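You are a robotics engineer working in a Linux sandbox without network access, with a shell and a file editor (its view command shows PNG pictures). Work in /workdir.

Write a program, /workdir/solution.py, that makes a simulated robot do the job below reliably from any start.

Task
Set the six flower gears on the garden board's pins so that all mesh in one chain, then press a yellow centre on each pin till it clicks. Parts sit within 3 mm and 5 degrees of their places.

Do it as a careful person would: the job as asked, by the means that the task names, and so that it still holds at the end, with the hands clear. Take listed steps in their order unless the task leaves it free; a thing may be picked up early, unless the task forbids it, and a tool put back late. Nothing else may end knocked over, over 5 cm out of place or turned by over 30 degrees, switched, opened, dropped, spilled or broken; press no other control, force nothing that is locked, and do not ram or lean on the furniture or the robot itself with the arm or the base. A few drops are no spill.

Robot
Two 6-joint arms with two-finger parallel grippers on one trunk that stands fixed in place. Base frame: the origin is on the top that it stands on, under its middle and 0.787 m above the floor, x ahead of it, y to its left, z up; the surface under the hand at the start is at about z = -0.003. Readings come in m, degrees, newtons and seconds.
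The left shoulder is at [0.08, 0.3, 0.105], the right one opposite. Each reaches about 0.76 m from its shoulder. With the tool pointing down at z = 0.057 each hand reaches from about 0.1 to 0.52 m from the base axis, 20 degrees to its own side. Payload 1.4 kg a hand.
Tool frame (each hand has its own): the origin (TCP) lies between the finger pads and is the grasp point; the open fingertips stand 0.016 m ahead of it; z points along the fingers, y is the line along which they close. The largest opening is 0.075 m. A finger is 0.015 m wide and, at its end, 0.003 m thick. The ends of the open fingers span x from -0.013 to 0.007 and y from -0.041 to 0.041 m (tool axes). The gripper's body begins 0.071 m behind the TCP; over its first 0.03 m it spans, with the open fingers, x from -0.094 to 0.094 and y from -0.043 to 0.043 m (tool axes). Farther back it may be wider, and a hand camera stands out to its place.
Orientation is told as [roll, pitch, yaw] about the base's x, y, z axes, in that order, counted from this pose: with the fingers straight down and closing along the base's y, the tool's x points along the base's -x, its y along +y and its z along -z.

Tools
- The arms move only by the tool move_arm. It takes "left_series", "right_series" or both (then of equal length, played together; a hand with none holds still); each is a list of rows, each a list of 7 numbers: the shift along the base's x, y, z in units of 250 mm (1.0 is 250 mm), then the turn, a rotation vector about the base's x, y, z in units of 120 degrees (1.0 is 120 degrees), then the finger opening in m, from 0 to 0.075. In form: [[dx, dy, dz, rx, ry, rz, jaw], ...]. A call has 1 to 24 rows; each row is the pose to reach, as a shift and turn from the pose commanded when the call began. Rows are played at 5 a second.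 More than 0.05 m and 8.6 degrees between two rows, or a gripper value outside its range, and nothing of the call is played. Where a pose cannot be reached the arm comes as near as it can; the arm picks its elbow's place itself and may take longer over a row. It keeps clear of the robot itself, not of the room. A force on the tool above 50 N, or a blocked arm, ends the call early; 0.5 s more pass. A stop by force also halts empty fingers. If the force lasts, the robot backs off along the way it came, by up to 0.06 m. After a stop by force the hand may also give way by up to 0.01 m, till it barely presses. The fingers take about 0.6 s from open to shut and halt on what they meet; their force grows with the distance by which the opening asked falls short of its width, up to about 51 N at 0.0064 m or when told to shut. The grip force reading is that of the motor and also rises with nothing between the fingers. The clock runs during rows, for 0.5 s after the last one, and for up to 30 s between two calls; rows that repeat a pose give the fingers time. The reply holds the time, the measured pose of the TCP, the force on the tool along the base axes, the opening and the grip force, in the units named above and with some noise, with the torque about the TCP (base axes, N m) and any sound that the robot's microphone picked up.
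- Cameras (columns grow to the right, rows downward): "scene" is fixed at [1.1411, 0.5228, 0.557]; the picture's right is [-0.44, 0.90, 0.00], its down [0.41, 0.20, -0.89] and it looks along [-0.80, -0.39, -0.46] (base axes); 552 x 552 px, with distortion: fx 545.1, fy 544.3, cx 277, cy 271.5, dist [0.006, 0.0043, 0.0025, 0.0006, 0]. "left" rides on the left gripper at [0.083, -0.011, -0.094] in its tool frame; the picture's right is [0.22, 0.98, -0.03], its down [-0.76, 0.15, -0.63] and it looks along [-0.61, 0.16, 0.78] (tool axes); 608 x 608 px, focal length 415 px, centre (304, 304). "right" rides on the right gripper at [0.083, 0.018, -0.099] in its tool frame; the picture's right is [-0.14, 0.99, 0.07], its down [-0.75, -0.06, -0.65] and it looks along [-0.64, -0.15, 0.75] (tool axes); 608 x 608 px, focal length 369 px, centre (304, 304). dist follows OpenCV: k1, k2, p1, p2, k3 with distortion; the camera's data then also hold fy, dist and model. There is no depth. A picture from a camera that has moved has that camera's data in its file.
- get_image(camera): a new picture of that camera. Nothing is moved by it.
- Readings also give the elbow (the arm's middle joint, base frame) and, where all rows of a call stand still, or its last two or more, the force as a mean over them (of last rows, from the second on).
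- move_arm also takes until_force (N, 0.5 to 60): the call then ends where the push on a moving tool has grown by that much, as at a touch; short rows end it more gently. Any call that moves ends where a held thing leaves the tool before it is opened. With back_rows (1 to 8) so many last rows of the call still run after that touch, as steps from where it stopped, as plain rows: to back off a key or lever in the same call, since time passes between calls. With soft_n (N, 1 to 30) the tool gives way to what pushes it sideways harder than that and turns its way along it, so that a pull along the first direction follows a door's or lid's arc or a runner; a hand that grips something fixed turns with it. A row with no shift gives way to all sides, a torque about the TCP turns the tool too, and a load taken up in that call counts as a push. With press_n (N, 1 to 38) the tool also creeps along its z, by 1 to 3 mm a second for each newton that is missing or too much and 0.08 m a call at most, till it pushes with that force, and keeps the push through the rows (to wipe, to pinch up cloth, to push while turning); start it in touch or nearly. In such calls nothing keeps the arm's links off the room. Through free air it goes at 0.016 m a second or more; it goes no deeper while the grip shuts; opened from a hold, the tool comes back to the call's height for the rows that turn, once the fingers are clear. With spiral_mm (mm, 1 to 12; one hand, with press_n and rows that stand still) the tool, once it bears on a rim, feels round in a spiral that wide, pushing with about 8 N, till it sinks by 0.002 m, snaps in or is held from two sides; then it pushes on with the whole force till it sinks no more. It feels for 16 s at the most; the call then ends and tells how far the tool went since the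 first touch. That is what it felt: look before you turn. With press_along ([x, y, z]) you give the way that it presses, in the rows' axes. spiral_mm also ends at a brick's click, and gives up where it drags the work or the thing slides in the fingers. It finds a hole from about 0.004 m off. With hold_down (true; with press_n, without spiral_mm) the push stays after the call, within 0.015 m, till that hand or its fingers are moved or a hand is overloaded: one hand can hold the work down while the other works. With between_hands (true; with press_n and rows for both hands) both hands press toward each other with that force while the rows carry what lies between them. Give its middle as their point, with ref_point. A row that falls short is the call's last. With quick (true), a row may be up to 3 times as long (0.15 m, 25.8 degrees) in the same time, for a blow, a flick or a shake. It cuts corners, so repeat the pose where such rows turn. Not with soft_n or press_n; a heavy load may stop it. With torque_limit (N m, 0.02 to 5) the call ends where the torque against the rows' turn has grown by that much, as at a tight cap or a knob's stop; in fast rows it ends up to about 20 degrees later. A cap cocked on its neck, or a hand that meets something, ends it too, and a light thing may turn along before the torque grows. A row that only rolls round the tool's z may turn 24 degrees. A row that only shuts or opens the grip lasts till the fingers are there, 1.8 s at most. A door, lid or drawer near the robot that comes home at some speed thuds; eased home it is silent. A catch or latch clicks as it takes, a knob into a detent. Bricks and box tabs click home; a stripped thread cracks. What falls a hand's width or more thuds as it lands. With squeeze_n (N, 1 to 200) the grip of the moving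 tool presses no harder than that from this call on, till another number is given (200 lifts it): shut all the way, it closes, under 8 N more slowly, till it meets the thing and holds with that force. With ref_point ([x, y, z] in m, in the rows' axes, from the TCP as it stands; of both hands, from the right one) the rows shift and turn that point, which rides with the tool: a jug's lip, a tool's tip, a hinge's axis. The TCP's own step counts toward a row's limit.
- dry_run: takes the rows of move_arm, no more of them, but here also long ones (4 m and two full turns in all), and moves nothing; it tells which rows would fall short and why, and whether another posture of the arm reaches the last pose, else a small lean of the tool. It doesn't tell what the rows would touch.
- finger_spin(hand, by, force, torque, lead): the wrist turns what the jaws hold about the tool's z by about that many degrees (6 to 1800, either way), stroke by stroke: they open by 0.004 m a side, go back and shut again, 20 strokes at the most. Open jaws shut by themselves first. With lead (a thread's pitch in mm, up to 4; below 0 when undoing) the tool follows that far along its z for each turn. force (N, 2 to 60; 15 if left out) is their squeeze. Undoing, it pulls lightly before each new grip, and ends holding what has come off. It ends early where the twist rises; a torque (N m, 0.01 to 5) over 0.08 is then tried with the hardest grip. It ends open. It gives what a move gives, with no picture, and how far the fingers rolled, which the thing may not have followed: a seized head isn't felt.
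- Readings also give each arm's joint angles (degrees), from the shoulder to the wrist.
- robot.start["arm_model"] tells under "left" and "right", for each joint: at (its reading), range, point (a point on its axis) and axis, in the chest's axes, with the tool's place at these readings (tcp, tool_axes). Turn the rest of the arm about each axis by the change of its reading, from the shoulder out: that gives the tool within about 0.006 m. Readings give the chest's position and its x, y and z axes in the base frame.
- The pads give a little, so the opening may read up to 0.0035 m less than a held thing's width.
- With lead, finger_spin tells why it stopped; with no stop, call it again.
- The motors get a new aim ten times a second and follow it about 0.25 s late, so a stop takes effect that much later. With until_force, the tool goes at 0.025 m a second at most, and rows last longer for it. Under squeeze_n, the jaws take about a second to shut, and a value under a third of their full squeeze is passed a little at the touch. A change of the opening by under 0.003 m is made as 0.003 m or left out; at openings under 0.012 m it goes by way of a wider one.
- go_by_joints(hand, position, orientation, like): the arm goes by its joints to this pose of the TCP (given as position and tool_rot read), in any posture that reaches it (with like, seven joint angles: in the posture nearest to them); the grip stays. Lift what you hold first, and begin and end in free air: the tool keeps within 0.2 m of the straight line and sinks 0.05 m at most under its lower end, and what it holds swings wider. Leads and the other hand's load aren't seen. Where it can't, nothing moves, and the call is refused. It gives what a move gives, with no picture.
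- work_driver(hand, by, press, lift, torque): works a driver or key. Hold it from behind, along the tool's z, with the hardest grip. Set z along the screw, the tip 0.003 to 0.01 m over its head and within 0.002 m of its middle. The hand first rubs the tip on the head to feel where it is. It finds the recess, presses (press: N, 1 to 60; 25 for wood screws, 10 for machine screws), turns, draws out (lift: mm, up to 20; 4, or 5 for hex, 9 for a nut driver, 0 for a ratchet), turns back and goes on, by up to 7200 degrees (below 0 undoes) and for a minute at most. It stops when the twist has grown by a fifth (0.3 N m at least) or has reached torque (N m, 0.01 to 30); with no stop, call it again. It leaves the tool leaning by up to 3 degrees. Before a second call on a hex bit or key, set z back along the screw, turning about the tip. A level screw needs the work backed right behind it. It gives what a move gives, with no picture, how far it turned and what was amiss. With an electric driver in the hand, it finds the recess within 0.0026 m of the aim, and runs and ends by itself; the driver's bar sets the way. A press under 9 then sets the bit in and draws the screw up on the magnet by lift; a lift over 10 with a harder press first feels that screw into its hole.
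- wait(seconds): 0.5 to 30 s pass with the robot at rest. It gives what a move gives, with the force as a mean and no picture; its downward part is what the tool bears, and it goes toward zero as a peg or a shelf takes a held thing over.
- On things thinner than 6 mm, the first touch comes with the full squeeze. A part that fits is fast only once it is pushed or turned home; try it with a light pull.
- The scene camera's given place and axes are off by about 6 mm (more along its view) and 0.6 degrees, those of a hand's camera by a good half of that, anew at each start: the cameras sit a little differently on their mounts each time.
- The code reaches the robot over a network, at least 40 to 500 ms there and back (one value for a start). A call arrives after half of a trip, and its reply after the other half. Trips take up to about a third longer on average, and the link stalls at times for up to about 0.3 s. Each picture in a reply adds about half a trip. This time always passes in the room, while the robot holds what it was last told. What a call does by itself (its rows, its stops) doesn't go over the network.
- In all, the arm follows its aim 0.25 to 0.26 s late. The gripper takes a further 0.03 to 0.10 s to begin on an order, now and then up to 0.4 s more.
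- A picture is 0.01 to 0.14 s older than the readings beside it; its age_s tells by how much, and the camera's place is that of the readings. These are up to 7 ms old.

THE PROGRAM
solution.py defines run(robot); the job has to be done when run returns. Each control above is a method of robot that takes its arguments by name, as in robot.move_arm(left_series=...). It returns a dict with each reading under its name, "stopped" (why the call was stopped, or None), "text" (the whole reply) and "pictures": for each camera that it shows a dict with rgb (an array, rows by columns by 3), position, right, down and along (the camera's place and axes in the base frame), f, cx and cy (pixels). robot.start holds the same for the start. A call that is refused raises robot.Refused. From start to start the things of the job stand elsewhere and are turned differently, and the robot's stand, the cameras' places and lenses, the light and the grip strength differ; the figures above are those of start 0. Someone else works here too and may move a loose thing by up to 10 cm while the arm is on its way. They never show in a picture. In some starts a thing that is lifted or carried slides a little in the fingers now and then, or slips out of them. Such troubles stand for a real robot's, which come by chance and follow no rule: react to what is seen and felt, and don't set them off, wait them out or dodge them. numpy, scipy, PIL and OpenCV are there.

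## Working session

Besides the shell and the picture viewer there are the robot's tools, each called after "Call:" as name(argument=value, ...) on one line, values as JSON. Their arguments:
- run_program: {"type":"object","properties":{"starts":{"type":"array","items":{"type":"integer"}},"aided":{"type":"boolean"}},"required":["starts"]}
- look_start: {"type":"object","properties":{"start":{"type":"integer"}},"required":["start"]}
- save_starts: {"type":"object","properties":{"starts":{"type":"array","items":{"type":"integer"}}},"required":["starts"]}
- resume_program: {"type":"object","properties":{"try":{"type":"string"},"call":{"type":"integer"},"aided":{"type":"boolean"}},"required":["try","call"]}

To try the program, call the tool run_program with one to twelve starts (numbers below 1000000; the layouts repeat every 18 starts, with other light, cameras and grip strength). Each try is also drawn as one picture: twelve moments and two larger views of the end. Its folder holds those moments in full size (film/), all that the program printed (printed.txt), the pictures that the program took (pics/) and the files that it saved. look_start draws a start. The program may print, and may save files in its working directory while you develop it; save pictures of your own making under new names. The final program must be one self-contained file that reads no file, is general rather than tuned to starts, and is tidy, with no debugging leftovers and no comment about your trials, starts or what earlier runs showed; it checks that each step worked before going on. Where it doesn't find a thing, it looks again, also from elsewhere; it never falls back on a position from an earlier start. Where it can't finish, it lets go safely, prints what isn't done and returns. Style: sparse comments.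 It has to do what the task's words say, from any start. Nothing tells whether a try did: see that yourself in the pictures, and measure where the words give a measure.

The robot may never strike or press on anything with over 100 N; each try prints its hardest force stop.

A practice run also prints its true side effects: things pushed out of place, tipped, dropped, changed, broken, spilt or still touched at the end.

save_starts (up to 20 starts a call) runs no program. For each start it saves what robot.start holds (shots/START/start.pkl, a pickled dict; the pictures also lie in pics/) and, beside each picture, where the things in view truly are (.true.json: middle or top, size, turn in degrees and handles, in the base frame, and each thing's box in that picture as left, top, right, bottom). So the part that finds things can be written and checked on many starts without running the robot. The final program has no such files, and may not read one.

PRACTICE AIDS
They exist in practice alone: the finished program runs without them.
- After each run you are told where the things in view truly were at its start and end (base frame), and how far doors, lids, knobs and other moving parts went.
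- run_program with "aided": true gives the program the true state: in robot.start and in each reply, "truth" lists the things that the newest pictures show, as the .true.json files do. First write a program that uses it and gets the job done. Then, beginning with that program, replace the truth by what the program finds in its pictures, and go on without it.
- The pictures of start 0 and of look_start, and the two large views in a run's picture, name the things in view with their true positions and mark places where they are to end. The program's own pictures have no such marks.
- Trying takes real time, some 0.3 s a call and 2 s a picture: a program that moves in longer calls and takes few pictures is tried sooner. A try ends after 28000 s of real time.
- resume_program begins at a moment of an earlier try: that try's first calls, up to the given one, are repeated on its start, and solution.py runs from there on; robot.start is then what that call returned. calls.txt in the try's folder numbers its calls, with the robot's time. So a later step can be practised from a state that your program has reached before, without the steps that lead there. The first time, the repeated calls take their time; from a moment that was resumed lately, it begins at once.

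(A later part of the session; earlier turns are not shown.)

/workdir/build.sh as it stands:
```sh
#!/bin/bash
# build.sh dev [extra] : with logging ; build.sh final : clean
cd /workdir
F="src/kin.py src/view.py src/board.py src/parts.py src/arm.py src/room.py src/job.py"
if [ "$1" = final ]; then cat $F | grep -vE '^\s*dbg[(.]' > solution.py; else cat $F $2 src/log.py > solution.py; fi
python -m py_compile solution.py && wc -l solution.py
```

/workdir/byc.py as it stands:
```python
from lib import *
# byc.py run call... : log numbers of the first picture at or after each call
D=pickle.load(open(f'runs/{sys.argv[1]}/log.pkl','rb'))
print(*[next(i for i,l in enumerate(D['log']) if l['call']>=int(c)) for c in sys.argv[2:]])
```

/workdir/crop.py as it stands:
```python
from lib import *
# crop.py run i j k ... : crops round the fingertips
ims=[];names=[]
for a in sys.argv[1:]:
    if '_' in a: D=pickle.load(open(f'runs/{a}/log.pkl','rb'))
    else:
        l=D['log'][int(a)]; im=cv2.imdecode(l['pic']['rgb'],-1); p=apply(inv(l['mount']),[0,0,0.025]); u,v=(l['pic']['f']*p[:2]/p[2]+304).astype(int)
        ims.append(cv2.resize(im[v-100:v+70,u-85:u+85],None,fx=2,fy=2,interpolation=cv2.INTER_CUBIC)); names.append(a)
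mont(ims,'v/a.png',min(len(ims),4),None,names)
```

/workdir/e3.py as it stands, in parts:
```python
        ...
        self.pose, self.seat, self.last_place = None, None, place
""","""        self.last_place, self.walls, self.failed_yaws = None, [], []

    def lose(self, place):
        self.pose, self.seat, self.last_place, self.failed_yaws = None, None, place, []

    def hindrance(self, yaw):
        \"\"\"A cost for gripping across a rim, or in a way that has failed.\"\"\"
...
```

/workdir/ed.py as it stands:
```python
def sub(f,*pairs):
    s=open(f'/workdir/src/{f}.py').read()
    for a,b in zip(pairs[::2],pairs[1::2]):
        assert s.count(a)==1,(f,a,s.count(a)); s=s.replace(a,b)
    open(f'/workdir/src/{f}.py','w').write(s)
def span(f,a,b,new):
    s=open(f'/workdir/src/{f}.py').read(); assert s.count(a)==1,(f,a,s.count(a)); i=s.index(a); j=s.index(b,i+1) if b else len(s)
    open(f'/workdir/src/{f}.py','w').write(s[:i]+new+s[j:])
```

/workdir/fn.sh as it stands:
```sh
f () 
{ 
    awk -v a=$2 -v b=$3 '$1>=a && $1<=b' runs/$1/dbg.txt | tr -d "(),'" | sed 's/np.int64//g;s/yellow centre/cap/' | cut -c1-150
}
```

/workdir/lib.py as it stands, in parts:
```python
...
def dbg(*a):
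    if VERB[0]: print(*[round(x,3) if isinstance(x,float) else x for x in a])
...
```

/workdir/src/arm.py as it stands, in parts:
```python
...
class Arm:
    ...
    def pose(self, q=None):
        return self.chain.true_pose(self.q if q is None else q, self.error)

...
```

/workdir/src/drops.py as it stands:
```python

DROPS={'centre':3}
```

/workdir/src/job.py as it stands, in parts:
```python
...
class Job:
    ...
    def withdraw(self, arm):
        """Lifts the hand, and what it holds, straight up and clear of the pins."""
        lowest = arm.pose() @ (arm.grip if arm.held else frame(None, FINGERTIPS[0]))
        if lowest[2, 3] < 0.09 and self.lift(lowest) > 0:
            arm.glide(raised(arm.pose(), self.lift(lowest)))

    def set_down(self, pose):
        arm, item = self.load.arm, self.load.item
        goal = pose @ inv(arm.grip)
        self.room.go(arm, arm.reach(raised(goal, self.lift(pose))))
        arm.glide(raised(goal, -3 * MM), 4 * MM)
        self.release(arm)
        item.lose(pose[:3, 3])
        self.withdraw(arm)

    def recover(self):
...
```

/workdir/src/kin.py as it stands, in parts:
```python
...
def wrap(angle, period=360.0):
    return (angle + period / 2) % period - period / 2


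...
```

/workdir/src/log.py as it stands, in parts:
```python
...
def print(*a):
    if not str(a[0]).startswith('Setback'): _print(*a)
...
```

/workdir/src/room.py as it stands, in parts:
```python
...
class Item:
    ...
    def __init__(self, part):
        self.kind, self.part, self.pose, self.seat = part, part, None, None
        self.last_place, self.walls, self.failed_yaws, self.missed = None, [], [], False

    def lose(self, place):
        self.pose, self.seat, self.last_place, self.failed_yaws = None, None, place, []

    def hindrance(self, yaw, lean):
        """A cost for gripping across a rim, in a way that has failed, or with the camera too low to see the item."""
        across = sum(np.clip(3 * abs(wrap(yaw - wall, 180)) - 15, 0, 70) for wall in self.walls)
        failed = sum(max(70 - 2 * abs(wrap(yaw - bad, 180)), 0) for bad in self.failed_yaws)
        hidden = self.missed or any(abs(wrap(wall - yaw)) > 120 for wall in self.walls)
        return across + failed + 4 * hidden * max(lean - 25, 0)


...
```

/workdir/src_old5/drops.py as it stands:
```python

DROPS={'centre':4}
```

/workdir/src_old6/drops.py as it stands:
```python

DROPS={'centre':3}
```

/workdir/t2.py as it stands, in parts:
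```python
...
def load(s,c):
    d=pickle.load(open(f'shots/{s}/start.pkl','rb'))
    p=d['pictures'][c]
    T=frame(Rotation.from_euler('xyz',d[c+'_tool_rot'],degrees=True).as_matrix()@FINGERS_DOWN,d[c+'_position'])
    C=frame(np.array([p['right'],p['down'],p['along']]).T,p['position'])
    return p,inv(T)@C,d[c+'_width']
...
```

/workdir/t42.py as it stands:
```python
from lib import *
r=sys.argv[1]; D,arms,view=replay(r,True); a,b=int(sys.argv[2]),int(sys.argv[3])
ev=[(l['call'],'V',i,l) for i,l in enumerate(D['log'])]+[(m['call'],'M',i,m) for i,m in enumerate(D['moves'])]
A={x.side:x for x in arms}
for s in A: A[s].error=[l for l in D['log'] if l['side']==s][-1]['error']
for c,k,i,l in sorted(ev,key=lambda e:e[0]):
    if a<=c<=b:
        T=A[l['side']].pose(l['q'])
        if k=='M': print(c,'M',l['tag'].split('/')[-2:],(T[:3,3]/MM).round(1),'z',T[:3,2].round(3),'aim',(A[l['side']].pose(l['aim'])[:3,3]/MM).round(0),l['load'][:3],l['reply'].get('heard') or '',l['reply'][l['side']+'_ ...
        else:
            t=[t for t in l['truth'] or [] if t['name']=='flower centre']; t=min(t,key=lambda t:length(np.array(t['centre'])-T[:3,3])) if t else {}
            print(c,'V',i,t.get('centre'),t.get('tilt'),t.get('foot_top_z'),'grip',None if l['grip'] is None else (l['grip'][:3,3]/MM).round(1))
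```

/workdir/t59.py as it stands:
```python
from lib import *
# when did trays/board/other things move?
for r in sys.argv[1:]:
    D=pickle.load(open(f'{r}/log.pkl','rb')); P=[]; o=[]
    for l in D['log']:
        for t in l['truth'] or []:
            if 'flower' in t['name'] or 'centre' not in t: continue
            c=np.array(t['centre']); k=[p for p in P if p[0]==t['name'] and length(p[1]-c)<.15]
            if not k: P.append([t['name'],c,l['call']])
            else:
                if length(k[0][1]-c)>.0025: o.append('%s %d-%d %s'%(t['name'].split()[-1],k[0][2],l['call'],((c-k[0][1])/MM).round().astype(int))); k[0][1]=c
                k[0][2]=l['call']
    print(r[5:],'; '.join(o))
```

```bash
cd /workdir && python - <<'E'
from ed import *
sub('room','''        hidden = self.missed or any(abs(wrap(wall - yaw)) > 120 for wall in self.walls)
        return across + failed + 4 * hidden * max(lean - 25, 0)
''','''        behind_rim = any(abs(wrap(wall - yaw)) > 120 for wall in self.walls)
        return across + failed + 4 * max(lean - (10 if self.missed else 25 if behind_rim else 90), 0)
''')
E
sed -n 95,135p src/job.py | cut -c1-140; for r in runs/026_start1{30,34,38,41}; do grep -B4 "down \[.* [5-9]\.[0-9]\]" $r/dbg.txt | grep "plan\|down" | tr -d "(),'" | cut -c1-70; done; python t42.py 026_start141 200 208 | cut -c1-130;  python t42.py 026_start136 306 313 | cut -c1-130
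```

```text
        part, found = item.part, []
        solids = self.room.solids([item]) + part_solids(part, item.pose)[2:]
        for arm, lean in product(self.arms, range(-40 if part.turn else 0, 50, 5)):
            way, own = item.pose[:3, 3] - arm.chain.foot, bearing(item.pose[:, 0])
            yaws = [line + turn for line in ([own] if part.lying else item.walls) for turn in (0, 180)]
            yaws += [] if part.lying else list(bearing(way) + np.arange(-90, 91, 15))
            for yaw in yaws if length(way) < 0.72 else ():
                hold = hold_on(part, yaw - own, lean)
                spare = self.spare_room(arm, item.pose, hold, part, solids, margin)
                if spare > (margin - 2) * MM:
                    cost = abs(lean) + 0.15 * abs(wrap(yaw - bearing(way))) + 20 * length(way) + 3 * max(8 - spare / MM, 0)
                    cost += item.hindrance(yaw, lean) + part.crank * max(abs(wrap(yaw - own)) - 140, 0) * (0.1 + lean / 50)
                    found.append(Record(arm=arm, hold=hold, yaw=yaw, lean=lean, cost=cost))
                    dbg.note(Record(log=vars(found[-1])), text=(arm.side, lean, round(wrap(yaw - bearing(way))), round(spare / MM)))
        return sorted(found, key=lambda h: h.cost)

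    def plan(self, item, targets, margin):
        """The hold that best serves both to pick item up and to set it on the first possible target, or None."""
        holds = self.holds(item, margin)
        bearable = min((item.hindrance(h.yaw, h.lean) for h in holds), default=0) + 35
        for target in targets:
            best, lowest = None, math.inf
            for h in holds:
                if h.cost < lowest and not (target.final and item.hindrance(h.yaw, h.lean) > bearable):
                    cost, end = self.best_end(h.arm, item.part, h.hold, target, margin)
                    if h.cost + cost < lowest and h.arm.posture(before(h.arm, item.pose @ h.hold, 50 * MM)) is not None:
                        best, lowest = Record(**vars(h), item=item, end=end, final=target.final), h.cost + cost
            if best:
                dbg('plan', item.part.name, item.part.turn, best.text, round(lowest), margin, '' if target.final else ('DETOUR', target.tip,
                return best
        return None

    def best_plan(self, kind, pin):
        items = self.choices(kind, pin)
        for direct, margin, item in product((True, False), (2, 0), items):
            if not (direct and item.part.turn):
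                plan = self.plan(item, [self.target(item, pin)] if direct else self.detours(item, pin), margin)
                if plan:
                    return plan
        items[0].lose(items[0].pose[:3, 3])
        raise Trouble(f"no hand can bring the {kind.name} to its pin")
291 543 plan yellow centre 0 left 15 -45 8 33 2 
296 553 down [3.1 0.7 8.7]
288 471 plan yellow centre 0 left 0 15 5 22 2 
293 481 down [1.3 1.0 5.8]
111 225 plan white gear 0 left 20 0 15 33 2 
116 235 down [-1.2 -0.1 6.6]
137 266 plan orange gear 0 left 25 0 15 38 2 
142 278 down [-1.3 -0.1 5.2]
158 302 plan blue gear 0 left 10 -15 22 25 2 
163 312 down [0.3 -1.1 6.3]
322 591 plan yellow centre 0 left 10 0 4 32 2 
327 608 down [1.5 -0.8 5.1]
200 M ['travel', 'travel'] [442.4 542.4  63.2] z [ 0.37  0.23 -0.9 ] aim [440. 542.  58.] [ 0.7  0.1 -0.2]  0.0315
201 V 79 [0.46, 0.56, 0.006] 0 [-0.002, 0.015] grip [ 8.3 -0.1 28.3]
202 M ['pick', 'settle'] [449.6 552.6  45.6] z [ 0.36  0.23 -0.9 ] aim [448. 552.  38.] [0.4 0.5 1.2]  0.0315
203 V 80 [0.46, 0.56, 0.006] 0 [-0.002, 0.015] grip [ 8.3 -0.1 28.3]
204 M ['pick', 'glide'] [456.2 556.   20.4] z [ 0.36  0.23 -0.9 ] aim [455. 555.  13.] [-0.6 -0.8  0.5]  0.0315
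205 M ['mount', 'pick'] [454.5 554.8  15.3] z [ 0.35  0.22 -0.91] aim [454. 554.  10.] [-1.6  0.   1.8]  0.0315
206 M ['pick', 'set_jaw'] [455.8 555.   15.7] z [ 0.35  0.23 -0.91] aim [454. 554.  10.] [-0.9 -1.   0.5]  0.0188
207 M ['pick', 'glide'] [453.4 554.4  32.4] z [ 0.34  0.22 -0.92] aim [456. 556.  43.] [-0.5  0.2 -0.1]  0.0188
208 V 81 [0.459, 0.56, 0.022] 1 [0.013, 0.031] grip [ 1.1  0.  18. ]
306 V 114 [0.258, -0.127, 0.008] 0 [-0.001, 0.016] grip [-2.5  0.2 17.2]
307 M ['pick', 'settle'] [ 253.7 -122.5   41.1] z [ 0.07 -0.16 -0.98] aim [ 255. -122.   40.] [ 0.2 -1.2  0.2]  0.0322
308 V 115 [0.258, -0.127, 0.008] 0 [-0.001, 0.016] grip [-2.5  0.2 17.2]
309 M ['pick', 'glide'] [ 256.8 -127.7   23.6] z [ 0.08 -0.17 -0.98] aim [ 257. -124.   17.] [-0.6  0.8  0. ]  0.0322
310 M ['mount', 'pick'] [ 256.4 -124.7   15.5] z [ 0.07 -0.15 -0.98] aim [ 258. -122.   11.] [0.7 0.6 2.5]  0.0318
311 M ['pick', 'set_jaw'] [ 257.1 -125.    15.7] z [ 0.07 -0.16 -0.98] aim [ 258. -122.   11.] [ 0.6 -0.8  2.4]  0.0192
312 M ['pick', 'glide'] [ 256.1 -125.    40. ] z [ 0.07 -0.15 -0.99] aim [ 257. -125.   43.] [ 0.   0.1 -0.6]  0.0192
313 V 116 [0.257, -0.128, 0.032] 0 [0.023, 0.04] grip [-0.3  0.  17.1]
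```

```bash
cd /workdir && python - <<'E'
from ed import *
sub('job','''        bearable = min((item.hindrance(h.yaw, h.lean) for h in holds), default=0) + 35
''','''        bearable = math.inf if item.put_down else 35 + min((item.hindrance(h.yaw, h.lean) for h in holds), default=0)
''','''        item.lose(pose[:3, 3])
        self.withdraw(arm)
''','''        item.lose(pose[:3, 3], put_down=True)
        self.withdraw(arm)
''')
sub('room','''        self.last_place, self.walls, self.failed_yaws, self.missed = None, [], [], False

    def lose(self, place):
        self.pose, self.seat, self.last_place, self.failed_yaws = None, None, place, []
''','''        self.last_place, self.walls, self.failed_yaws = None, [], []
        self.missed = self.put_down = False

    def lose(self, place, put_down=False):
        self.pose, self.seat, self.last_place, self.failed_yaws, self.put_down = None, None, place, [], put_down
''')
E
echo "DROPS={'centre':2}" > src/drops.py; sed -i '1i\\' src/drops.py; ./build.sh dev src/drops.py; python t26.py 6 14
```

```text
2063 solution.py
6 r0/0 l20/0 l25/0 r10/0 r20/0 l45/0 | l5/0 r0/0 l20/-30 r10/0 l30/0 | [ 0.44 -0.18] r0/-3D0(1s) r-25/70D71(0s) r30/0 | [0.21 0.36] l0/-55D40(0s) l-20/68D71(0s) l45/15 | [0.43 0.28] l45/0D88(4s) l30/-71D71(0s) l45/-30 26s
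14 l15/0 l20/-15 l10/0 l35/0 l15/0 l30/-15 | l40/0 l20/0 l5/0 l10/0 l15/0 | [0.56 0.37] l15/-7D0(0s) l-15/70D71(0s) l25/0 | [ 0.53 -0.42] r-5/97D0(0s) r0/-70D40(0s) r30/-71D71(0s) l25/0 | [0.27 0.41] l40/0D88(4s) l20/-92D71(0s) l25/0 25s
```

Call:
run_program(starts=[132,114,104,140,142,143,144,145], aided=true)

```text
start 132: the program ran to its end; ended at 815 s after 443 calls; force stops 0; side effects: none; picture: runs/027_start132/film.png
truly, at the start (base frame, m): garden board middle [0.46, -0.055, 0.02], turned -177.0 degrees; red flower gear middle [0.415, 0.358, 0.018], turned -151.0 degrees; blue flower gear middle [0.395, -0.314, 0.006], turned -11.0 degrees; orange flower gear middle [0.394, -0.421, 0.006], turned -20.0 degrees; white flower gear middle [0.479, 0.242, 0.012], turned -146.0 degrees; pink flower gear middle [0.277, 0.311, 0.006], turned -111.0 degrees; purple flower gear middle [0.289, -0.41, 0.006], turned 91.0 degrees; flower centre middle [0.331, 0.228, 0.004], turned 130.0 degrees; flower centre middle [0.294, 0.176, 0.004], turned 137.0 degrees; flower centre middle [0.298, 0.215, 0.004], turned -73.0 degrees; flower centre middle [0.327, -0.321, 0.004], turned -32.0 degrees; flower centre middle [0.467, -0.329, -0.001], turned 147.0 degrees; flower centre middle [0.272, -0.321, 0.004], turned -51.0 degrees; activity tray middle [0.357, 0.278, -0.003], turned -69.0 degrees; activity tray middle [0.339, -0.367, -0.003], turned -94.0 degrees; folded pyjama top middle [0.62, 0.132, -0.181]
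truly, at the end (base frame, m): garden board middle [0.46, -0.055, 0.02], turned -177.0 degrees; red flower gear middle [0.564, -0.082, 0.034], turned 137.0 degrees; blue flower gear middle [0.51, -0.041, 0.027], turned 23.0 degrees; orange flower gear middle [0.469, -0.081, 0.027], turned 21.0 degrees; white flower gear middle [0.43, -0.046, 0.027], turned 149.0 degrees; pink flower gear middle [0.391, -0.077, 0.027], turned -126.0 degrees; purple flower gear middle [0.351, -0.025, 0.027], turned 160.0 degrees; flower centre middle [0.43, -0.046, 0.048], turned 43.0 degrees; flower centre middle [0.351, -0.025, 0.048], turned 65.0 degrees; flower centre middle [0.51, -0.04, 0.048], turned -109.0 degrees; flower centre middle [0.564, -0.081, 0.048], turned -45.0 degrees; flower centre middle [0.391, -0.077, 0.048], turned -165.0 degrees; flower centre middle [0.469, -0.081, 0.048], turned -18.0 degrees; activity tray middle [0.338, -0.367, -0.003], turned -93.0 degrees; activity tray middle [0.357, 0.278, -0.003], turned -69.0 degrees; purple pyjama top middle [0.484, -0.718, -0.007], its own corners (two of the hem, then the upper outer ends) [[0.227, -0.532, -0.008], [0.222, -0.896, -0.007], [0.607, -0.994, -0.007], [0.615, -0.445, -0.007]], the middle of its top edge [0.708, -0.721, -0.008], 100% lying open
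The yellow centre has slipped out of the fingers.
The yellow centre has slipped out of the fingers.

start 114: the program ran to its end; ended at 756 s after 406 calls; force stops 0; side effects: none; picture: runs/027_start114/film.png
truly, at the start (base frame, m): garden board middle [0.46, -0.055, 0.02], turned -177.0 degrees; red flower gear middle [0.415, 0.358, 0.018], turned -151.0 degrees; blue flower gear middle [0.395, -0.314, 0.006], turned -11.0 degrees; orange flower gear middle [0.394, -0.421, 0.006], turned -20.0 degrees; white flower gear middle [0.479, 0.242, 0.012], turned -146.0 degrees; pink flower gear middle [0.277, 0.311, 0.006], turned -111.0 degrees; purple flower gear middle [0.289, -0.41, 0.006], turned 91.0 degrees; flower centre middle [0.331, 0.228, 0.004], turned 130.0 degrees; flower centre middle [0.294, 0.176, 0.004], turned 137.0 degrees; flower centre middle [0.298, 0.215, 0.004], turned -73.0 degrees; flower centre middle [0.327, -0.321, 0.004], turned -32.0 degrees; flower centre middle [0.467, -0.33, -0.001], turned 146.0 degrees; flower centre middle [0.272, -0.321, 0.004], turned -51.0 degrees; activity tray middle [0.357, 0.278, -0.003], turned -69.0 degrees; activity tray middle [0.339, -0.367, -0.003], turned -94.0 degrees; folded pyjama top middle [0.62, 0.132, -0.181]
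truly, at the end (base frame, m): garden board middle [0.46, -0.055, 0.02], turned -177.0 degrees; red flower gear middle [0.564, -0.082, 0.034], turned 160.0 degrees; blue flower gear middle [0.51, -0.04, 0.027], turned 24.0 degrees; orange flower gear middle [0.469, -0.081, 0.027], turned 18.0 degrees; white flower gear middle [0.43, -0.046, 0.027], turned 116.0 degrees; pink flower gear middle [0.391, -0.077, 0.027], turned -167.0 degrees; purple flower gear middle [0.351, -0.025, 0.027], turned 166.0 degrees; flower centre middle [0.43, -0.046, 0.048], turned 103.0 degrees; flower centre middle [0.51, -0.04, 0.048], turned 77.0 degrees; flower centre middle [0.351, -0.025, 0.048], turned -129.0 degrees; flower centre middle [0.391, -0.077, 0.048], turned 0.0 degrees; flower centre middle [0.564, -0.081, 0.048], turned -138.0 degrees; flower centre middle [0.469, -0.081, 0.048], turned -18.0 degrees; activity tray middle [0.339, -0.367, -0.003], turned -93.0 degrees; activity tray middle [0.357, 0.278, -0.003], turned -69.0 degrees; purple pyjama top middle [0.484, -0.718, -0.007], its own corners (two of the hem, then the upper outer ends) [[0.227, -0.532, -0.008], [0.222, -0.897, -0.008], [0.607, -0.994, -0.008], [0.615, -0.445, -0.008]], the middle of its top edge [0.708, -0.721, -0.008], 100% lying open
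The yellow centre has slipped out of the fingers.
The yellow centre has slipped out of the fingers.

start 104: the program ran to its end; ended at 712 s after 359 calls; force stops 0; side effects: none; picture: runs/027_start104/film.png
truly, at the start (base frame, m): garden board middle [0.479, 0.185, 0.028], turned 161.0 degrees; red flower gear middle [0.557, 0.56, 0.021], turned 172.0 degrees; blue flower gear middle [0.427, 0.587, 0.014], turned -107.0 degrees; orange flower gear middle [0.356, -0.212, 0.014], turned -42.0 degrees; white flower gear middle [0.526, 0.442, 0.014], turned 8.0 degrees; pink flower gear middle [0.405, -0.107, 0.014], turned -38.0 degrees; purple flower gear middle [0.253, -0.156, 0.014], turned 69.0 degrees; flower centre middle [0.583, 0.647, 0.007], turned -117.0 degrees; flower centre middle [0.504, 0.601, 0.012], turned 39.0 degrees; flower centre middle [0.491, 0.475, 0.012], turned -38.0 degrees; flower centre middle [0.371, 0.031, 0.007], turned 114.0 degrees; flower centre middle [0.305, -0.047, 0.012], turned 67.0 degrees; flower centre middle [0.318, 0.044, 0.007], turned 94.0 degrees; activity tray middle [0.323, -0.133, 0.004], turned -116.0 degrees; purple pyjama top middle [0.369, -0.499, 0.001], its own corners (two of the hem, then the upper outer ends) [[0.164, -0.257, 0.0], [0.072, -0.61, 0.002], [0.422, -0.797, 0.001], [0.562, -0.266, 0.001]], the middle of its top edge [0.586, -0.556, 0.0], 100% lying open; activity tray middle [0.502, 0.513, 0.004], turned -109.0 degrees
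truly, at the end (base frame, m): garden board middle [0.479, 0.185, 0.028], turned 161.0 degrees; red flower gear middle [0.557, 0.127, 0.042], turned 148.0 degrees; blue flower gear middle [0.526, 0.181, 0.035], turned -157.0 degrees; orange flower gear middle [0.478, 0.16, 0.035], turned 8.0 degrees; white flower gear middle [0.457, 0.203, 0.035], turned -16.0 degrees; pink flower gear middle [0.414, 0.191, 0.035], turned -11.0 degrees; purple flower gear middle [0.398, 0.249, 0.035], turned 133.0 degrees; flower centre middle [0.478, 0.16, 0.055], turned -166.0 degrees; flower centre middle [0.413, 0.191, 0.055], turned -9.0 degrees; flower centre middle [0.558, 0.127, 0.055], turned -88.0 degrees; flower centre middle [0.397, 0.249, 0.055], turned 140.0 degrees; flower centre middle [0.526, 0.181, 0.055], turned 109.0 degrees; flower centre middle [0.457, 0.203, 0.055], turned 119.0 degrees; purple pyjama top middle [0.369, -0.499, 0.001], its own corners (two of the hem, then the upper outer ends) [[0.164, -0.257, 0.0], [0.072, -0.61, 0.002], [0.422, -0.797, 0.001], [0.562, -0.266, 0.001]], the middle of its top edge [0.586, -0.556, 0.0], 100% lying open; activity tray middle [0.502, 0.513, 0.004], turned -109.0 degrees; activity tray middle [0.323, -0.133, 0.004], turned -116.0 degrees
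The yellow centre has slipped out of the fingers.
The yellow centre has slipped out of the fingers.

start 140: the program ran to its end; ended at 730 s after 422 calls; force stops 0; side effects: none; picture: runs/027_start140/film.png
truly, at the start (base frame, m): garden board middle [0.479, 0.185, 0.028], turned 161.0 degrees; red flower gear middle [0.557, 0.56, 0.021], turned 172.0 degrees; blue flower gear middle [0.427, 0.587, 0.014], turned -107.0 degrees; orange flower gear middle [0.356, -0.212, 0.014], turned -42.0 degrees; white flower gear middle [0.526, 0.442, 0.014], turned 8.0 degrees; pink flower gear middle [0.405, -0.107, 0.014], turned -38.0 degrees; purple flower gear middle [0.253, -0.156, 0.014], turned 69.0 degrees; flower centre middle [0.583, 0.647, 0.007], turned -117.0 degrees; flower centre middle [0.504, 0.601, 0.012], turned 39.0 degrees; flower centre middle [0.491, 0.475, 0.012], turned -38.0 degrees; flower centre middle [0.371, 0.031, 0.007], turned 114.0 degrees; flower centre middle [0.305, -0.047, 0.012], turned 67.0 degrees; flower centre middle [0.318, 0.044, 0.007], turned 94.0 degrees; activity tray middle [0.323, -0.133, 0.004], turned -116.0 degrees; purple pyjama top middle [0.369, -0.499, 0.001], its own corners (two of the hem, then the upper outer ends) [[0.164, -0.257, 0.0], [0.072, -0.61, 0.002], [0.422, -0.797, 0.001], [0.562, -0.266, 0.001]], the middle of its top edge [0.586, -0.556, 0.0], 100% lying open; activity tray middle [0.502, 0.513, 0.004], turned -109.0 degrees
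truly, at the end (base frame, m): garden board middle [0.479, 0.185, 0.028], turned 161.0 degrees; red flower gear middle [0.558, 0.127, 0.042], turned 120.0 degrees; blue flower gear middle [0.526, 0.181, 0.035], turned -153.0 degrees; orange flower gear middle [0.478, 0.16, 0.035], turned 7.0 degrees; white flower gear middle [0.457, 0.204, 0.035], turned -13.0 degrees; pink flower gear middle [0.414, 0.191, 0.035], turned -11.0 degrees; purple flower gear middle [0.398, 0.248, 0.035], turned 133.0 degrees; flower centre middle [0.478, 0.16, 0.055], turned 179.0 degrees; flower centre middle [0.413, 0.191, 0.055], turned -10.0 degrees; flower centre middle [0.526, 0.181, 0.055], turned -12.0 degrees; flower centre middle [0.457, 0.203, 0.055], turned 140.0 degrees; flower centre middle [0.397, 0.249, 0.055], turned 108.0 degrees; flower centre middle [0.558, 0.127, 0.055], turned 177.0 degrees; purple pyjama top middle [0.369, -0.499, 0.001], its own corners (two of the hem, then the upper outer ends) [[0.164, -0.257, 0.0], [0.072, -0.61, 0.002], [0.422, -0.797, 0.001], [0.562, -0.266, 0.001]], the middle of its top edge [0.586, -0.556, 0.0], 100% lying open; activity tray middle [0.502, 0.513, 0.004], turned -109.0 degrees; activity tray middle [0.323, -0.133, 0.004], turned -116.0 degrees
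The yellow centre has slipped out of the fingers.
The yellow centre has slipped out of the fingers.

start 142: the program ran to its end; ended at 649 s after 396 calls; force stops 0; side effects: none; picture: runs/027_start142/film.png
truly, at the start (base frame, m): garden board middle [0.397, 0.096, 0.027], turned -7.0 degrees; red flower gear middle [0.32, 0.405, 0.02], turned 111.0 degrees; blue flower gear middle [0.2, 0.393, 0.014], turned 79.0 degrees; orange flower gear middle [0.466, -0.316, 0.014], turned 136.0 degrees; white flower gear middle [0.365, 0.544, 0.008], turned 131.0 degrees; pink flower gear middle [0.429, -0.205, 0.014], turned 175.0 degrees; purple flower gear middle [0.367, -0.339, 0.014], turned 33.0 degrees; flower centre middle [0.335, 0.31, 0.012], turned 154.0 degrees; flower centre middle [0.289, 0.238, 0.006], turned -55.0 degrees; flower centre middle [0.269, 0.334, 0.012], turned 97.0 degrees; flower centre middle [0.308, -0.157, 0.006], turned -116.0 degrees; flower centre middle [0.539, -0.277, 0.006], turned -147.0 degrees; flower centre middle [0.372, -0.192, 0.012], turned 5.0 degrees; activity tray middle [0.396, -0.285, 0.004], turned -79.0 degrees; seeds tin middle [0.512, 0.398, 0.055], turned -50.0 degrees; activity tray middle [0.269, 0.366, 0.004], turned -76.0 degrees
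truly, at the end (base frame, m): garden board middle [0.397, 0.096, 0.027], turned -7.0 degrees; red flower gear middle [0.296, 0.141, 0.04], turned 107.0 degrees; blue flower gear middle [0.344, 0.089, 0.034], turned 12.0 degrees; orange flower gear middle [0.392, 0.123, 0.034], turned -141.0 degrees; white flower gear middle [0.425, 0.081, 0.034], turned 104.0 degrees; pink flower gear middle [0.469, 0.104, 0.034], turned -159.0 degrees; purple flower gear middle [0.502, 0.045, 0.034], turned 78.0 degrees; flower centre middle [0.47, 0.105, 0.054], turned 132.0 degrees; flower centre middle [0.392, 0.123, 0.054], turned -5.0 degrees; flower centre middle [0.343, 0.09, 0.054], turned 58.0 degrees; flower centre middle [0.502, 0.045, 0.054], turned -80.0 degrees; flower centre middle [0.425, 0.081, 0.054], turned -110.0 degrees; flower centre middle [0.296, 0.141, 0.054], turned 58.0 degrees; activity tray middle [0.269, 0.366, 0.004], turned -76.0 degrees; seeds tin middle [0.512, 0.398, 0.055], turned -50.0 degrees; activity tray middle [0.396, -0.285, 0.004], turned -79.0 degrees
The yellow centre has slipped out of the fingers.
The yellow centre has slipped out of the fingers.

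start 143: the program ran to its end; ended at 790 s after 433 calls; force stops 0; side effects: none; picture: runs/027_start143/film.png
truly, at the start (base frame, m): garden board middle [0.377, 0.067, 0.021], turned 16.0 degrees; red flower gear middle [0.315, 0.42, 0.014], turned 145.0 degrees; blue flower gear middle [0.376, -0.146, 0.011], turned 115.0 degrees; orange flower gear middle [0.389, -0.297, 0.007], turned -10.0 degrees; white flower gear middle [0.36, 0.312, 0.007], turned -54.0 degrees; pink flower gear middle [0.209, 0.471, 0.011], turned -146.0 degrees; purple flower gear middle [0.274, -0.304, 0.007], turned 101.0 degrees; flower centre middle [0.244, 0.343, 0.005], turned -15.0 degrees; flower centre middle [0.211, 0.311, 0.005], turned -176.0 degrees; flower centre middle [0.293, 0.326, 0.005], turned -133.0 degrees; flower centre middle [0.26, -0.207, 0.005], turned -70.0 degrees; flower centre middle [0.287, -0.168, 0.005], turned -3.0 degrees; flower centre middle [0.242, -0.172, 0.005], turned -142.0 degrees; activity tray middle [0.321, -0.248, -0.002], turned -84.0 degrees; activity tray middle [0.269, 0.383, -0.002], turned -83.0 degrees; folded pyjama top middle [0.511, 0.268, -0.163]
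truly, at the end (base frame, m): garden board middle [0.377, 0.067, 0.021], turned 16.0 degrees; red flower gear middle [0.272, 0.068, 0.034], turned 87.0 degrees; blue flower gear middle [0.333, 0.041, 0.028], turned 140.0 degrees; orange flower gear middle [0.363, 0.089, 0.028], turned 35.0 degrees; white flower gear middle [0.408, 0.064, 0.028], turned -15.0 degrees; pink flower gear middle [0.438, 0.103, 0.028], turned 131.0 degrees; purple flower gear middle [0.488, 0.061, 0.028], turned 149.0 degrees; flower centre middle [0.489, 0.061, 0.048], turned -43.0 degrees; flower centre middle [0.333, 0.041, 0.048], turned 118.0 degrees; flower centre middle [0.272, 0.069, 0.048], turned 101.0 degrees; flower centre middle [0.408, 0.064, 0.048], turned -56.0 degrees; flower centre middle [0.439, 0.102, 0.048], turned 28.0 degrees; flower centre middle [0.363, 0.089, 0.048], turned -125.0 degrees; activity tray middle [0.31, 0.395, -0.002], turned -81.0 degrees; activity tray middle [0.321, -0.248, -0.002], turned -84.0 degrees; purple pyjama top middle [0.485, -0.589, -0.006], its own corners (two of the hem, then the upper outer ends) [[0.206, -0.436, -0.006], [0.246, -0.799, -0.005], [0.641, -0.848, -0.005], [0.581, -0.303, -0.005]], the middle of its top edge [0.707, -0.565, -0.006], 100% lying open
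The yellow centre has slipped out of the fingers.
The yellow centre has slipped out of the fingers.

start 144: the program ran to its end; ended at 730 s after 397 calls; force stops 0; side effects: none; picture: runs/027_start144/film.png
truly, at the start (base frame, m): garden board middle [0.441, 0.056, 0.025], turned -7.0 degrees; red flower gear middle [0.512, 0.434, 0.018], turned -70.0 degrees; blue flower gear middle [0.408, -0.177, 0.016], turned 124.0 degrees; orange flower gear middle [0.366, -0.317, 0.012], turned -30.0 degrees; white flower gear middle [0.534, 0.325, 0.012], turned 171.0 degrees; pink flower gear middle [0.426, 0.392, 0.012], turned -128.0 degrees; purple flower gear middle [0.26, -0.286, 0.012], turned 81.0 degrees; flower centre middle [0.474, 0.529, 0.005], turned -89.0 degrees; flower centre middle [0.552, 0.186, 0.005], turned 139.0 degrees; flower centre middle [0.489, 0.334, 0.01], turned 9.0 degrees; flower centre middle [0.328, -0.185, 0.01], turned -51.0 degrees; flower centre middle [0.283, -0.151, 0.01], turned 174.0 degrees; flower centre middle [0.255, -0.207, 0.01], turned -47.0 degrees; activity tray middle [0.32, -0.252, 0.002], turned -104.0 degrees; activity tray middle [0.486, 0.375, 0.002], turned -86.0 degrees; sequins tin middle [0.262, 0.574, 0.054], turned -4.0 degrees
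truly, at the end (base frame, m): garden board middle [0.44, 0.056, 0.025], turned -7.0 degrees; red flower gear middle [0.353, 0.095, 0.038], turned -42.0 degrees; blue flower gear middle [0.394, 0.051, 0.032], turned 143.0 degrees; orange flower gear middle [0.436, 0.08, 0.032], turned -9.0 degrees; white flower gear middle [0.466, 0.044, 0.032], turned 177.0 degrees; pink flower gear middle [0.503, 0.065, 0.032], turned -178.0 degrees; purple flower gear middle [0.532, 0.014, 0.032], turned 146.0 degrees; flower centre middle [0.353, 0.095, 0.051], turned -39.0 degrees; flower centre middle [0.436, 0.08, 0.051], turned 118.0 degrees; flower centre middle [0.395, 0.051, 0.051], turned 35.0 degrees; flower centre middle [0.504, 0.065, 0.051], turned -11.0 degrees; flower centre middle [0.532, 0.014, 0.051], turned 138.0 degrees; flower centre middle [0.465, 0.044, 0.051], turned -23.0 degrees; sequins tin middle [0.262, 0.574, 0.054], turned -4.0 degrees; activity tray middle [0.32, -0.252, 0.002], turned -104.0 degrees; activity tray middle [0.482, 0.374, 0.002], turned -85.0 degrees
The yellow centre has slipped out of the fingers.
The yellow centre has slipped out of the fingers.

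start 145: the program ran to its end; ended at 835 s after 466 calls; force stops 0; side effects: none; picture: runs/027_start145/film.png
truly, at the start (base frame, m): garden board middle [0.462, 0.067, 0.024], turned -1.0 degrees; red flower gear middle [0.448, 0.444, 0.017], turned -26.0 degrees; blue flower gear middle [0.531, -0.078, 0.006], turned 12.0 degrees; orange flower gear middle [0.433, -0.286, 0.011], turned -19.0 degrees; white flower gear middle [0.424, 0.306, 0.011], turned -62.0 degrees; pink flower gear middle [0.361, 0.443, 0.011], turned -35.0 degrees; purple flower gear middle [0.32, -0.275, 0.011], turned 92.0 degrees; flower centre middle [0.427, 0.356, 0.009], turned -151.0 degrees; flower centre middle [0.342, 0.556, 0.005], turned 120.0 degrees; flower centre middle [0.324, 0.344, 0.009], turned -165.0 degrees; flower centre middle [0.361, -0.221, 0.009], turned 71.0 degrees; flower centre middle [0.379, -0.168, 0.009], turned -50.0 degrees; flower centre middle [0.334, -0.13, 0.009], turned 173.0 degrees; activity tray middle [0.374, -0.228, 0.002], turned -93.0 degrees; activity tray middle [0.394, 0.387, 0.002], turned -90.0 degrees; toothpaste tube middle [0.198, 0.149, 0.067], turned -132.0 degrees
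truly, at the end (base frame, m): garden board middle [0.462, 0.067, 0.024], turned -1.0 degrees; red flower gear middle [0.373, 0.097, 0.036], turned -26.0 degrees; blue flower gear middle [0.418, 0.058, 0.03], turned 24.0 degrees; orange flower gear middle [0.456, 0.091, 0.03], turned 10.0 degrees; white flower gear middle [0.488, 0.057, 0.03], turned -61.0 degrees; pink flower gear middle [0.524, 0.081, 0.03], turned -92.0 degrees; purple flower gear middle [0.557, 0.034, 0.03], turned 115.0 degrees; flower centre middle [0.456, 0.091, 0.049], turned 175.0 degrees; flower centre middle [0.419, 0.232, 0.005], turned 175.0 degrees; flower centre middle [0.524, 0.082, 0.049], turned 165.0 degrees; flower centre middle [0.417, 0.057, 0.049], turned 91.0 degrees; flower centre middle [0.557, 0.034, 0.049], turned -20.0 degrees; flower centre middle [0.488, 0.057, 0.049], turned -128.0 degrees; activity tray middle [0.394, 0.386, 0.002], turned -90.0 degrees; activity tray middle [0.374, -0.228, 0.002], turned -93.0 degrees; toothpaste tube middle [0.198, 0.149, 0.067], turned -132.0 degrees
The yellow centre has slipped out of the fingers.
The yellow centre has slipped out of the fingers.
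Not done: 1 of the centres are not on their pins.
```

```bash
cd /workdir && cat > sum.sh <<'E'
#!/bin/bash
cd /workdir; for r in runs/$1_*; do echo "${r:14} snaps $(grep -c snap $r/dbg.txt) det $(grep -c DETOUR $r/dbg.txt) $(grep TROUBLE $r/dbg.txt | sed 's/ [0-9]* TROUBLE//;s/the yellow centre/cap/;s/the //g' | cut -c1-38| tr '\n' ';')"; done; python t59.py runs/$1_* | awk 'NF>1'
E
chmod +x sum.sh; sed -i "s/if 'flower' in t\['name'\] or/if 'flower' in t['name'] or 'pyjama' in t['name'] or/" t59.py; ./sum.sh 027
```

```text
104 snaps 6 det 0 212 DEV DROP;225 DEV DROP;331 no hand can bring cap to its pin;
114 snaps 6 det 2 221 DEV DROP;312 DEV DROP;
132 snaps 4 det 3 190 red gear isn't where it was;229 red gear doesn't lie still;264 DEV DROP;298 DEV DROP;
140 snaps 6 det 4 220 DEV DROP;253 DEV DROP;
142 snaps 6 det 1 219 DEV DROP;258 DEV DROP;
143 snaps 6 det 3 215 DEV DROP;224 cap wasn't gripped;262 DEV DROP;
144 snaps 5 det 1 247 DEV DROP;261 DEV DROP;
145 snaps 5 det 7 163 orange gear missed its pin;242 DEV DROP;300 DEV DROP;380 no hand can bring cap to its pin;394 something beside cap is in fingers;395 no hand can bring cap to its pin;409 something beside cap is in fingers;410 no hand can bring cap to its pin;419 no hand can bring cap to its pin;433 something beside cap is in fingers;434 no hand can bring cap to its pin;448 something beside cap is in fingers;449 no hand can bring cap to its pin;463 something beside cap is in fingers;464 no hand can bring cap to its pin;
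027_start143 tray 221-228 [40  8  0]; tray 336-343 [-2  2  0]; tray 400-407 [3 2 0]
027_start144 tray 368-374 [-4 -1  0]
```

```bash
cd /workdir && . ./fn.sh; f 027_start132 170 240 | grep -v "grip\|board\|OFF"; python - <<'E'
import pickle
for r in ('132','144'):
    D=pickle.load(open(f'/workdir/runs/027_start{r}/log.pkl','rb')); print([(m['call'],m['reply'].get('heard'),m['tag'].split('/')[-2]) for m in D['moves'] if m['reply'].get('heard')])
E
grep -h "press" runs/027_start132/dbg.txt | cut -c1-40 | tr '\n' ';'; echo;  f 027_start143 214 232 | grep -v "grip \|board\|OFF"; python t42.py 027_start143 218 228 | cut -c1-130; python crop.py 027_start143 $(python byc.py 027_start143 219 221 228 230)
```

```text
171 291 see 68 0 0.8 [-0.6 -0.1 0.5] 7.0 0.2 []
173 295 width 21.7 22.926 [0.5 0.5 0.9]
187 314 SEATED 74 [-0.2 0.2 0.1] 0.1 0.3
187 314 plan red gear 0 left 45 0 3 89 2 
190 322 see 75 0 0.27 [5.5 1.5 5.5] 12.1 10.6 []
190 322 see 75 0 0.26 [-6.2 -2.0 6.0] 12.6 10.7 []
190 322 TROUBLE the red gear isnt where it was
196 335 found red gear [0.83 0]
196 335 found cap [0.82 0 0.67 0 0.41 0 0.32 0 0.32 0]
196 335 plan red gear 0 left 40 30 8 200 2 DETOUR 0 [0.593 -0.005 0.015]
199 351 see 78 0 0.72 [1.3 -1.5 1.0] 11.5 6.0 []
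201 354 see 79 0 0.74 [-0.2 -0.0 0.3] 11.8 5.9 []
202 355 down [0.0 -0.3 2.5]
204 357 width 21.5 22.926 [-0.8 0.4 -2.0]
216 388 found red gear [0.72 0]
216 388 found cap [0.41 86]
216 388 plan red gear 0 left 45 -15 7 92 2 
219 400 see 83 0 0.68 [-0.9 -1.1 1.3] 26.7 0.1 []
219 400 plan red gear 0 left 45 0 12 58 2 
221 403 see 84 0 0.7 [1.2 0.6 1.0] 27.7 0.1 []
221 403 plan red gear 0 left 45 15 6 92 2 
223 406 see 85 0 0.69 [-0.2 0.3 -1.2] 26.5 0.2 []
223 406 plan red gear 0 right 45 -15 11 60 2 
226 416 see 86 0 0.7 [-1.3 1.0 -0.5] 25.9 0.3 []
226 416 plan red gear 0 left 45 -15 7 92 2 
229 426 see 87 0 0.7 [0.6 -0.0 0.4] 26.3 0.2 []
229 426 TROUBLE the red gear doesnt lie still
229 426 plan red gear 0 left 45 0 11 58 2 
231 429 see 88 0 0.6 [0.1 -1.7 0.8] 27.2 0.1 []
231 429 plan red gear 0 left 45 0 12 58 2 
233 431 see 89 0 0.6 [-0.2 0.6 0.3] 27.4 0.1 []
235 434 see 90 0 0.64 [1.0 1.2 -0.3] 27.2 0.1 []
237 437 width 22.0 22.926 [-2.7 0.5 0.0]
[(263, 'thud', 'go'), (281, 'snap', 'lower'), (314, 'snap', 'lower'), (337, 'snap', 'click'), (358, 'snap', 'click'), (383, 'snap', 'click'), (439, 'snap', 'click')]
[(232, 'snap', 'click'), (246, 'thud', 'go'), (281, 'snap', 'click'), (300, 'snap', 'click'), (323, 'snap', 'click'), (347, 'snap', 'lower'), (393, 'snap', 'click')]
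337 593 press 10 snap [0.8, -0.4, 10.7];358 630 press 10 snap [0.7, 0.6, 11.4];383 687 press 10 snap [-0.2, 0.7, 8.2];438 802 press 10 None [-1.4, -0.7, 9.4];439 804 press 18 snap [-0.4, 0.6, 16.9];
215 376 TROUBLE DEV DROP
217 379 plan cap 0 left 15 30 6 30 2 
219 383 see 84 0 0.88 [-2.0 -0.1 4.0] 5.6 0.3 []
221 386 see 85 0 0.88 [0.0 0.6 0.1] 5.7 1.6 [35 305]
222 388 down [-2.0 -1.2 10.6]
224 390 width 0.0 21.596 [4.9 2.8 -1.4]
224 390 TROUBLE the cap wasnt gripped
226 393 plan cap 0 left 15 -45 10 26 2 
228 398 see 86 0 0.14 [15.8 16.4 0.1] 5.8 0.1 []
228 398 see 86 0 0.92 [22.8 24.1 0.2] 5.9 0.2 []
228 398 plan cap 0 left 15 -15 10 22 2 
230 403 see 87 0 0.9 [0.5 1.2 -0.5] 5.5 0.2 []
232 406 see 88 0 0.93 [-0.4 -0.8 0.7] 6.2 0.9 []
218 M ['travel', 'travel'] [232.9 333.   61. ] z [ 0.19  0.18 -0.96] aim [232. 334.  59.] [-0.1 -0.1  0.3]  0.0339
219 V 84 [0.241, 0.345, 0.005] 0 [-0.003, 0.014] grip [ 1.1  0.1 19.8]
220 M ['pick', 'settle'] [235.  338.5  37. ] z [ 0.19  0.18 -0.96] aim [235. 339.  36.] [ 0.2  0.3 -0.4]  0.0339
221 V 85 [0.241, 0.345, 0.005] 0 [-0.003, 0.014] grip [ 1.1  0.1 19.8]
222 M ['pick', 'glide'] [237.3 342.2  25.6] z [ 0.18  0.17 -0.97] aim [239. 344.  14.] [-4.1 -0.6 12.3]  0.0338
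223 M ['mount', 'pick'] [239.9 343.4  13.3] z [ 0.19  0.17 -0.97] aim [241. 345.   4.] [-2.3 -2.6 14.7]  0.0339
224 M ['pick', 'set_jaw'] [244.3 346.2  13.6] z [ 0.2   0.19 -0.96] aim [241. 345.   4.] [-0.8  0.1  6.6]  0.0
225 M ['recover', 'set_jaw'] [250.6 345.8  13.8] z [ 0.23  0.19 -0.95] aim [241. 345.   4.] [-1.   0.7  7. ]  0.032
226 M ['withdraw', 'glide'] [249.2 345.2  35. ] z [ 0.22  0.19 -0.96] aim [251. 346.  39.] [ 0.   0.1 -0.9]  0.032
227 M ['travel', 'travel'] [228.  356.2  66.3] z [ 0.23 -0.13 -0.97] aim [228. 355.  63.] [0.5 0.3 1.2]  0.032
228 V 86 [0.264, 0.371, 0.005] 0 [-0.003, 0.014] grip [ 1.1  0.1 19.8]
```

View /workdir/v/a.png

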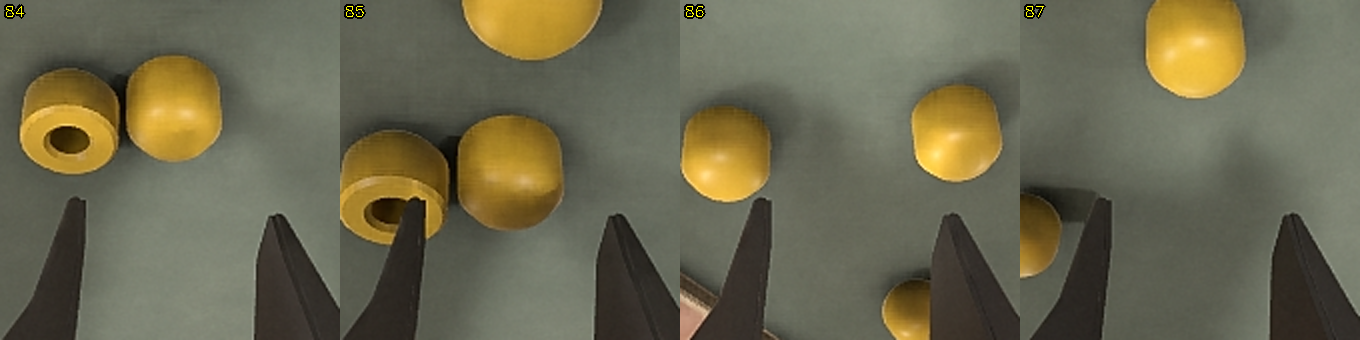

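```bash
cd /workdir && . ./fn.sh; f 027_start145 358 420 | grep -v "grip \|board\|OFF"; python t42.py 027_start145 388 394 | cut -c1-130; f 027_start104 328 342 | grep -v "grip \|board\|OFF"; python crop.py 027_start145 $(python byc.py 027_start145 389 391 404 406); python - <<'E'
import pickle,glob,numpy as np
F=[];G=[]
for r in glob.glob('/workdir/runs/02[67]_*'):
    M=pickle.load(open(r+'/log.pkl','rb'))['moves']
    for a,b in zip(M,M[1:]):
        if a['tag'].endswith('pick/settle'): G.append(a['load'][2])
        if a['tag'].endswith('pick/settle') and b['tag'].endswith('pick/glide'): F.append(b['load'][2]-a['load'][2])
print(np.percentile(G,[0,5,50,95,100]),np.sort(F)[-25:].round(1),len(F))
E
```

```text
367 596 press 10 None [-0.4 -0.7 9.8]
368 598 press 18 snap [0.6 -0.9 15.7]
377 618 found cap [0.88 180 0.36 0]
377 618 plan cap 180 left -40 90 5 85 2 DETOUR 88 [0.367 0.438 0.01]
380 633 see 133 126 0.75 [-3.2 -8.0 -18.6] -18.6 1.3 []
380 633 TROUBLE no hand can bring the cap to its pin
386 645 found cap [0.86 0 0.83 180 0.3 0]
386 645 plan cap 180 left -40 90 5 85 2 DETOUR 88 [0.367 0.438 0.01]
389 657 see 136 180 0.56 [-2.8 -7.4 -12.2] -12.2 1.1 []
391 660 see 137 180 0.79 [-0.5 3.6 0.0] -12.2 3.3 []
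392 662 down [6.9 9.1 17.4]
393 663 down [6.7 7.9 16.3]
394 664 TROUBLE something beside the cap is in the fingers way
395 665 TROUBLE no hand can bring the cap to its pin
401 678 found cap [0.91 180]
401 678 plan cap 180 left -40 90 5 85 2 DETOUR 88 [0.367 0.438 0.01]
404 691 see 140 180 0.62 [-2.6 -5.1 -11.5] -11.5 1.7 []
406 694 see 141 180 0.82 [-1.0 3.7 0.0] -11.4 2.9 []
407 696 down [6.2 9.2 16.9]
408 696 down [6.9 7.3 15.9]
409 697 TROUBLE something beside the cap is in the fingers way
410 699 TROUBLE no hand can bring the cap to its pin
416 711 found cap [0.88 180 0.34 0]
416 711 plan cap 180 left -40 90 5 85 2 DETOUR 88 [0.367 0.438 0.01]
419 724 see 144 126 0.68 [-2.5 -9.3 -19.1] -19.1 1.0 []
419 724 TROUBLE no hand can bring the cap to its pin
388 M ['travel', 'travel'] [422.5 270.3  52.9] z [-0.11 -0.63 -0.77] aim [426. 271.  52.] [-2.1 -0.4 -0.5]  0.0318
389 V 136 [0.419, 0.232, 0.005] 180 [-0.003, 0.013] grip [-0.6 -0.2 17.5]
390 M ['pick', 'settle'] [421.8 246.   22.6] z [-0.11 -0.63 -0.77] aim [420. 246.  18.] [ 1.  -1.3  0.2]  0.0318
391 V 137 [0.419, 0.232, 0.005] 180 [-0.003, 0.013] grip [-0.6 -0.2 17.5]
392 M ['pick', 'glide'] [424.5 244.5  18.7] z [-0.09 -0.63 -0.78] aim [416. 236.  -1.] [ 1.9  6.8 12.3]  0.0318
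393 M ['mount', 'pick'] [424.3 243.3  17.6] z [-0.07 -0.63 -0.78] aim [408. 227. -18.] [ 1.3 10.8 19.8]  0.0317
394 M ['mount', 'pick'] [422.6 242.4  15.5] z [-0.08 -0.63 -0.78] aim [399. 219. -34.] [ 1.6 15.8 24.9]  0.0318
328 638 press 10 snap [-0.2 0.6 7.3]
331 644 TROUBLE no hand can bring the cap to its pin
335 655 found cap [0.92 0 0.48 0 0.45 0 0.36 0 0.31 0 0.3 0]
335 655 plan cap 0 left 25 0 8 37 2 
337 666 see 120 0 0.87 [-1.3 -3.1 2.7] 5.8 0.4 []
339 670 see 121 0 0.9 [-0.1 -1.2 0.1] 5.9 1.6 []
341 674 width 19.0 20.039 [-0.8 0.0 0.5]
[-1.  -0.5  0.4  1.2  2.5] [ 1.4  1.4  1.4  1.4  1.4  1.4  1.4  1.5  1.8  1.9  2.   2.1  2.1  2.1
  2.1  2.3  2.3  2.3  5.9  9.6 10.6 11.3 12.1 12.7 12.8] 280
```

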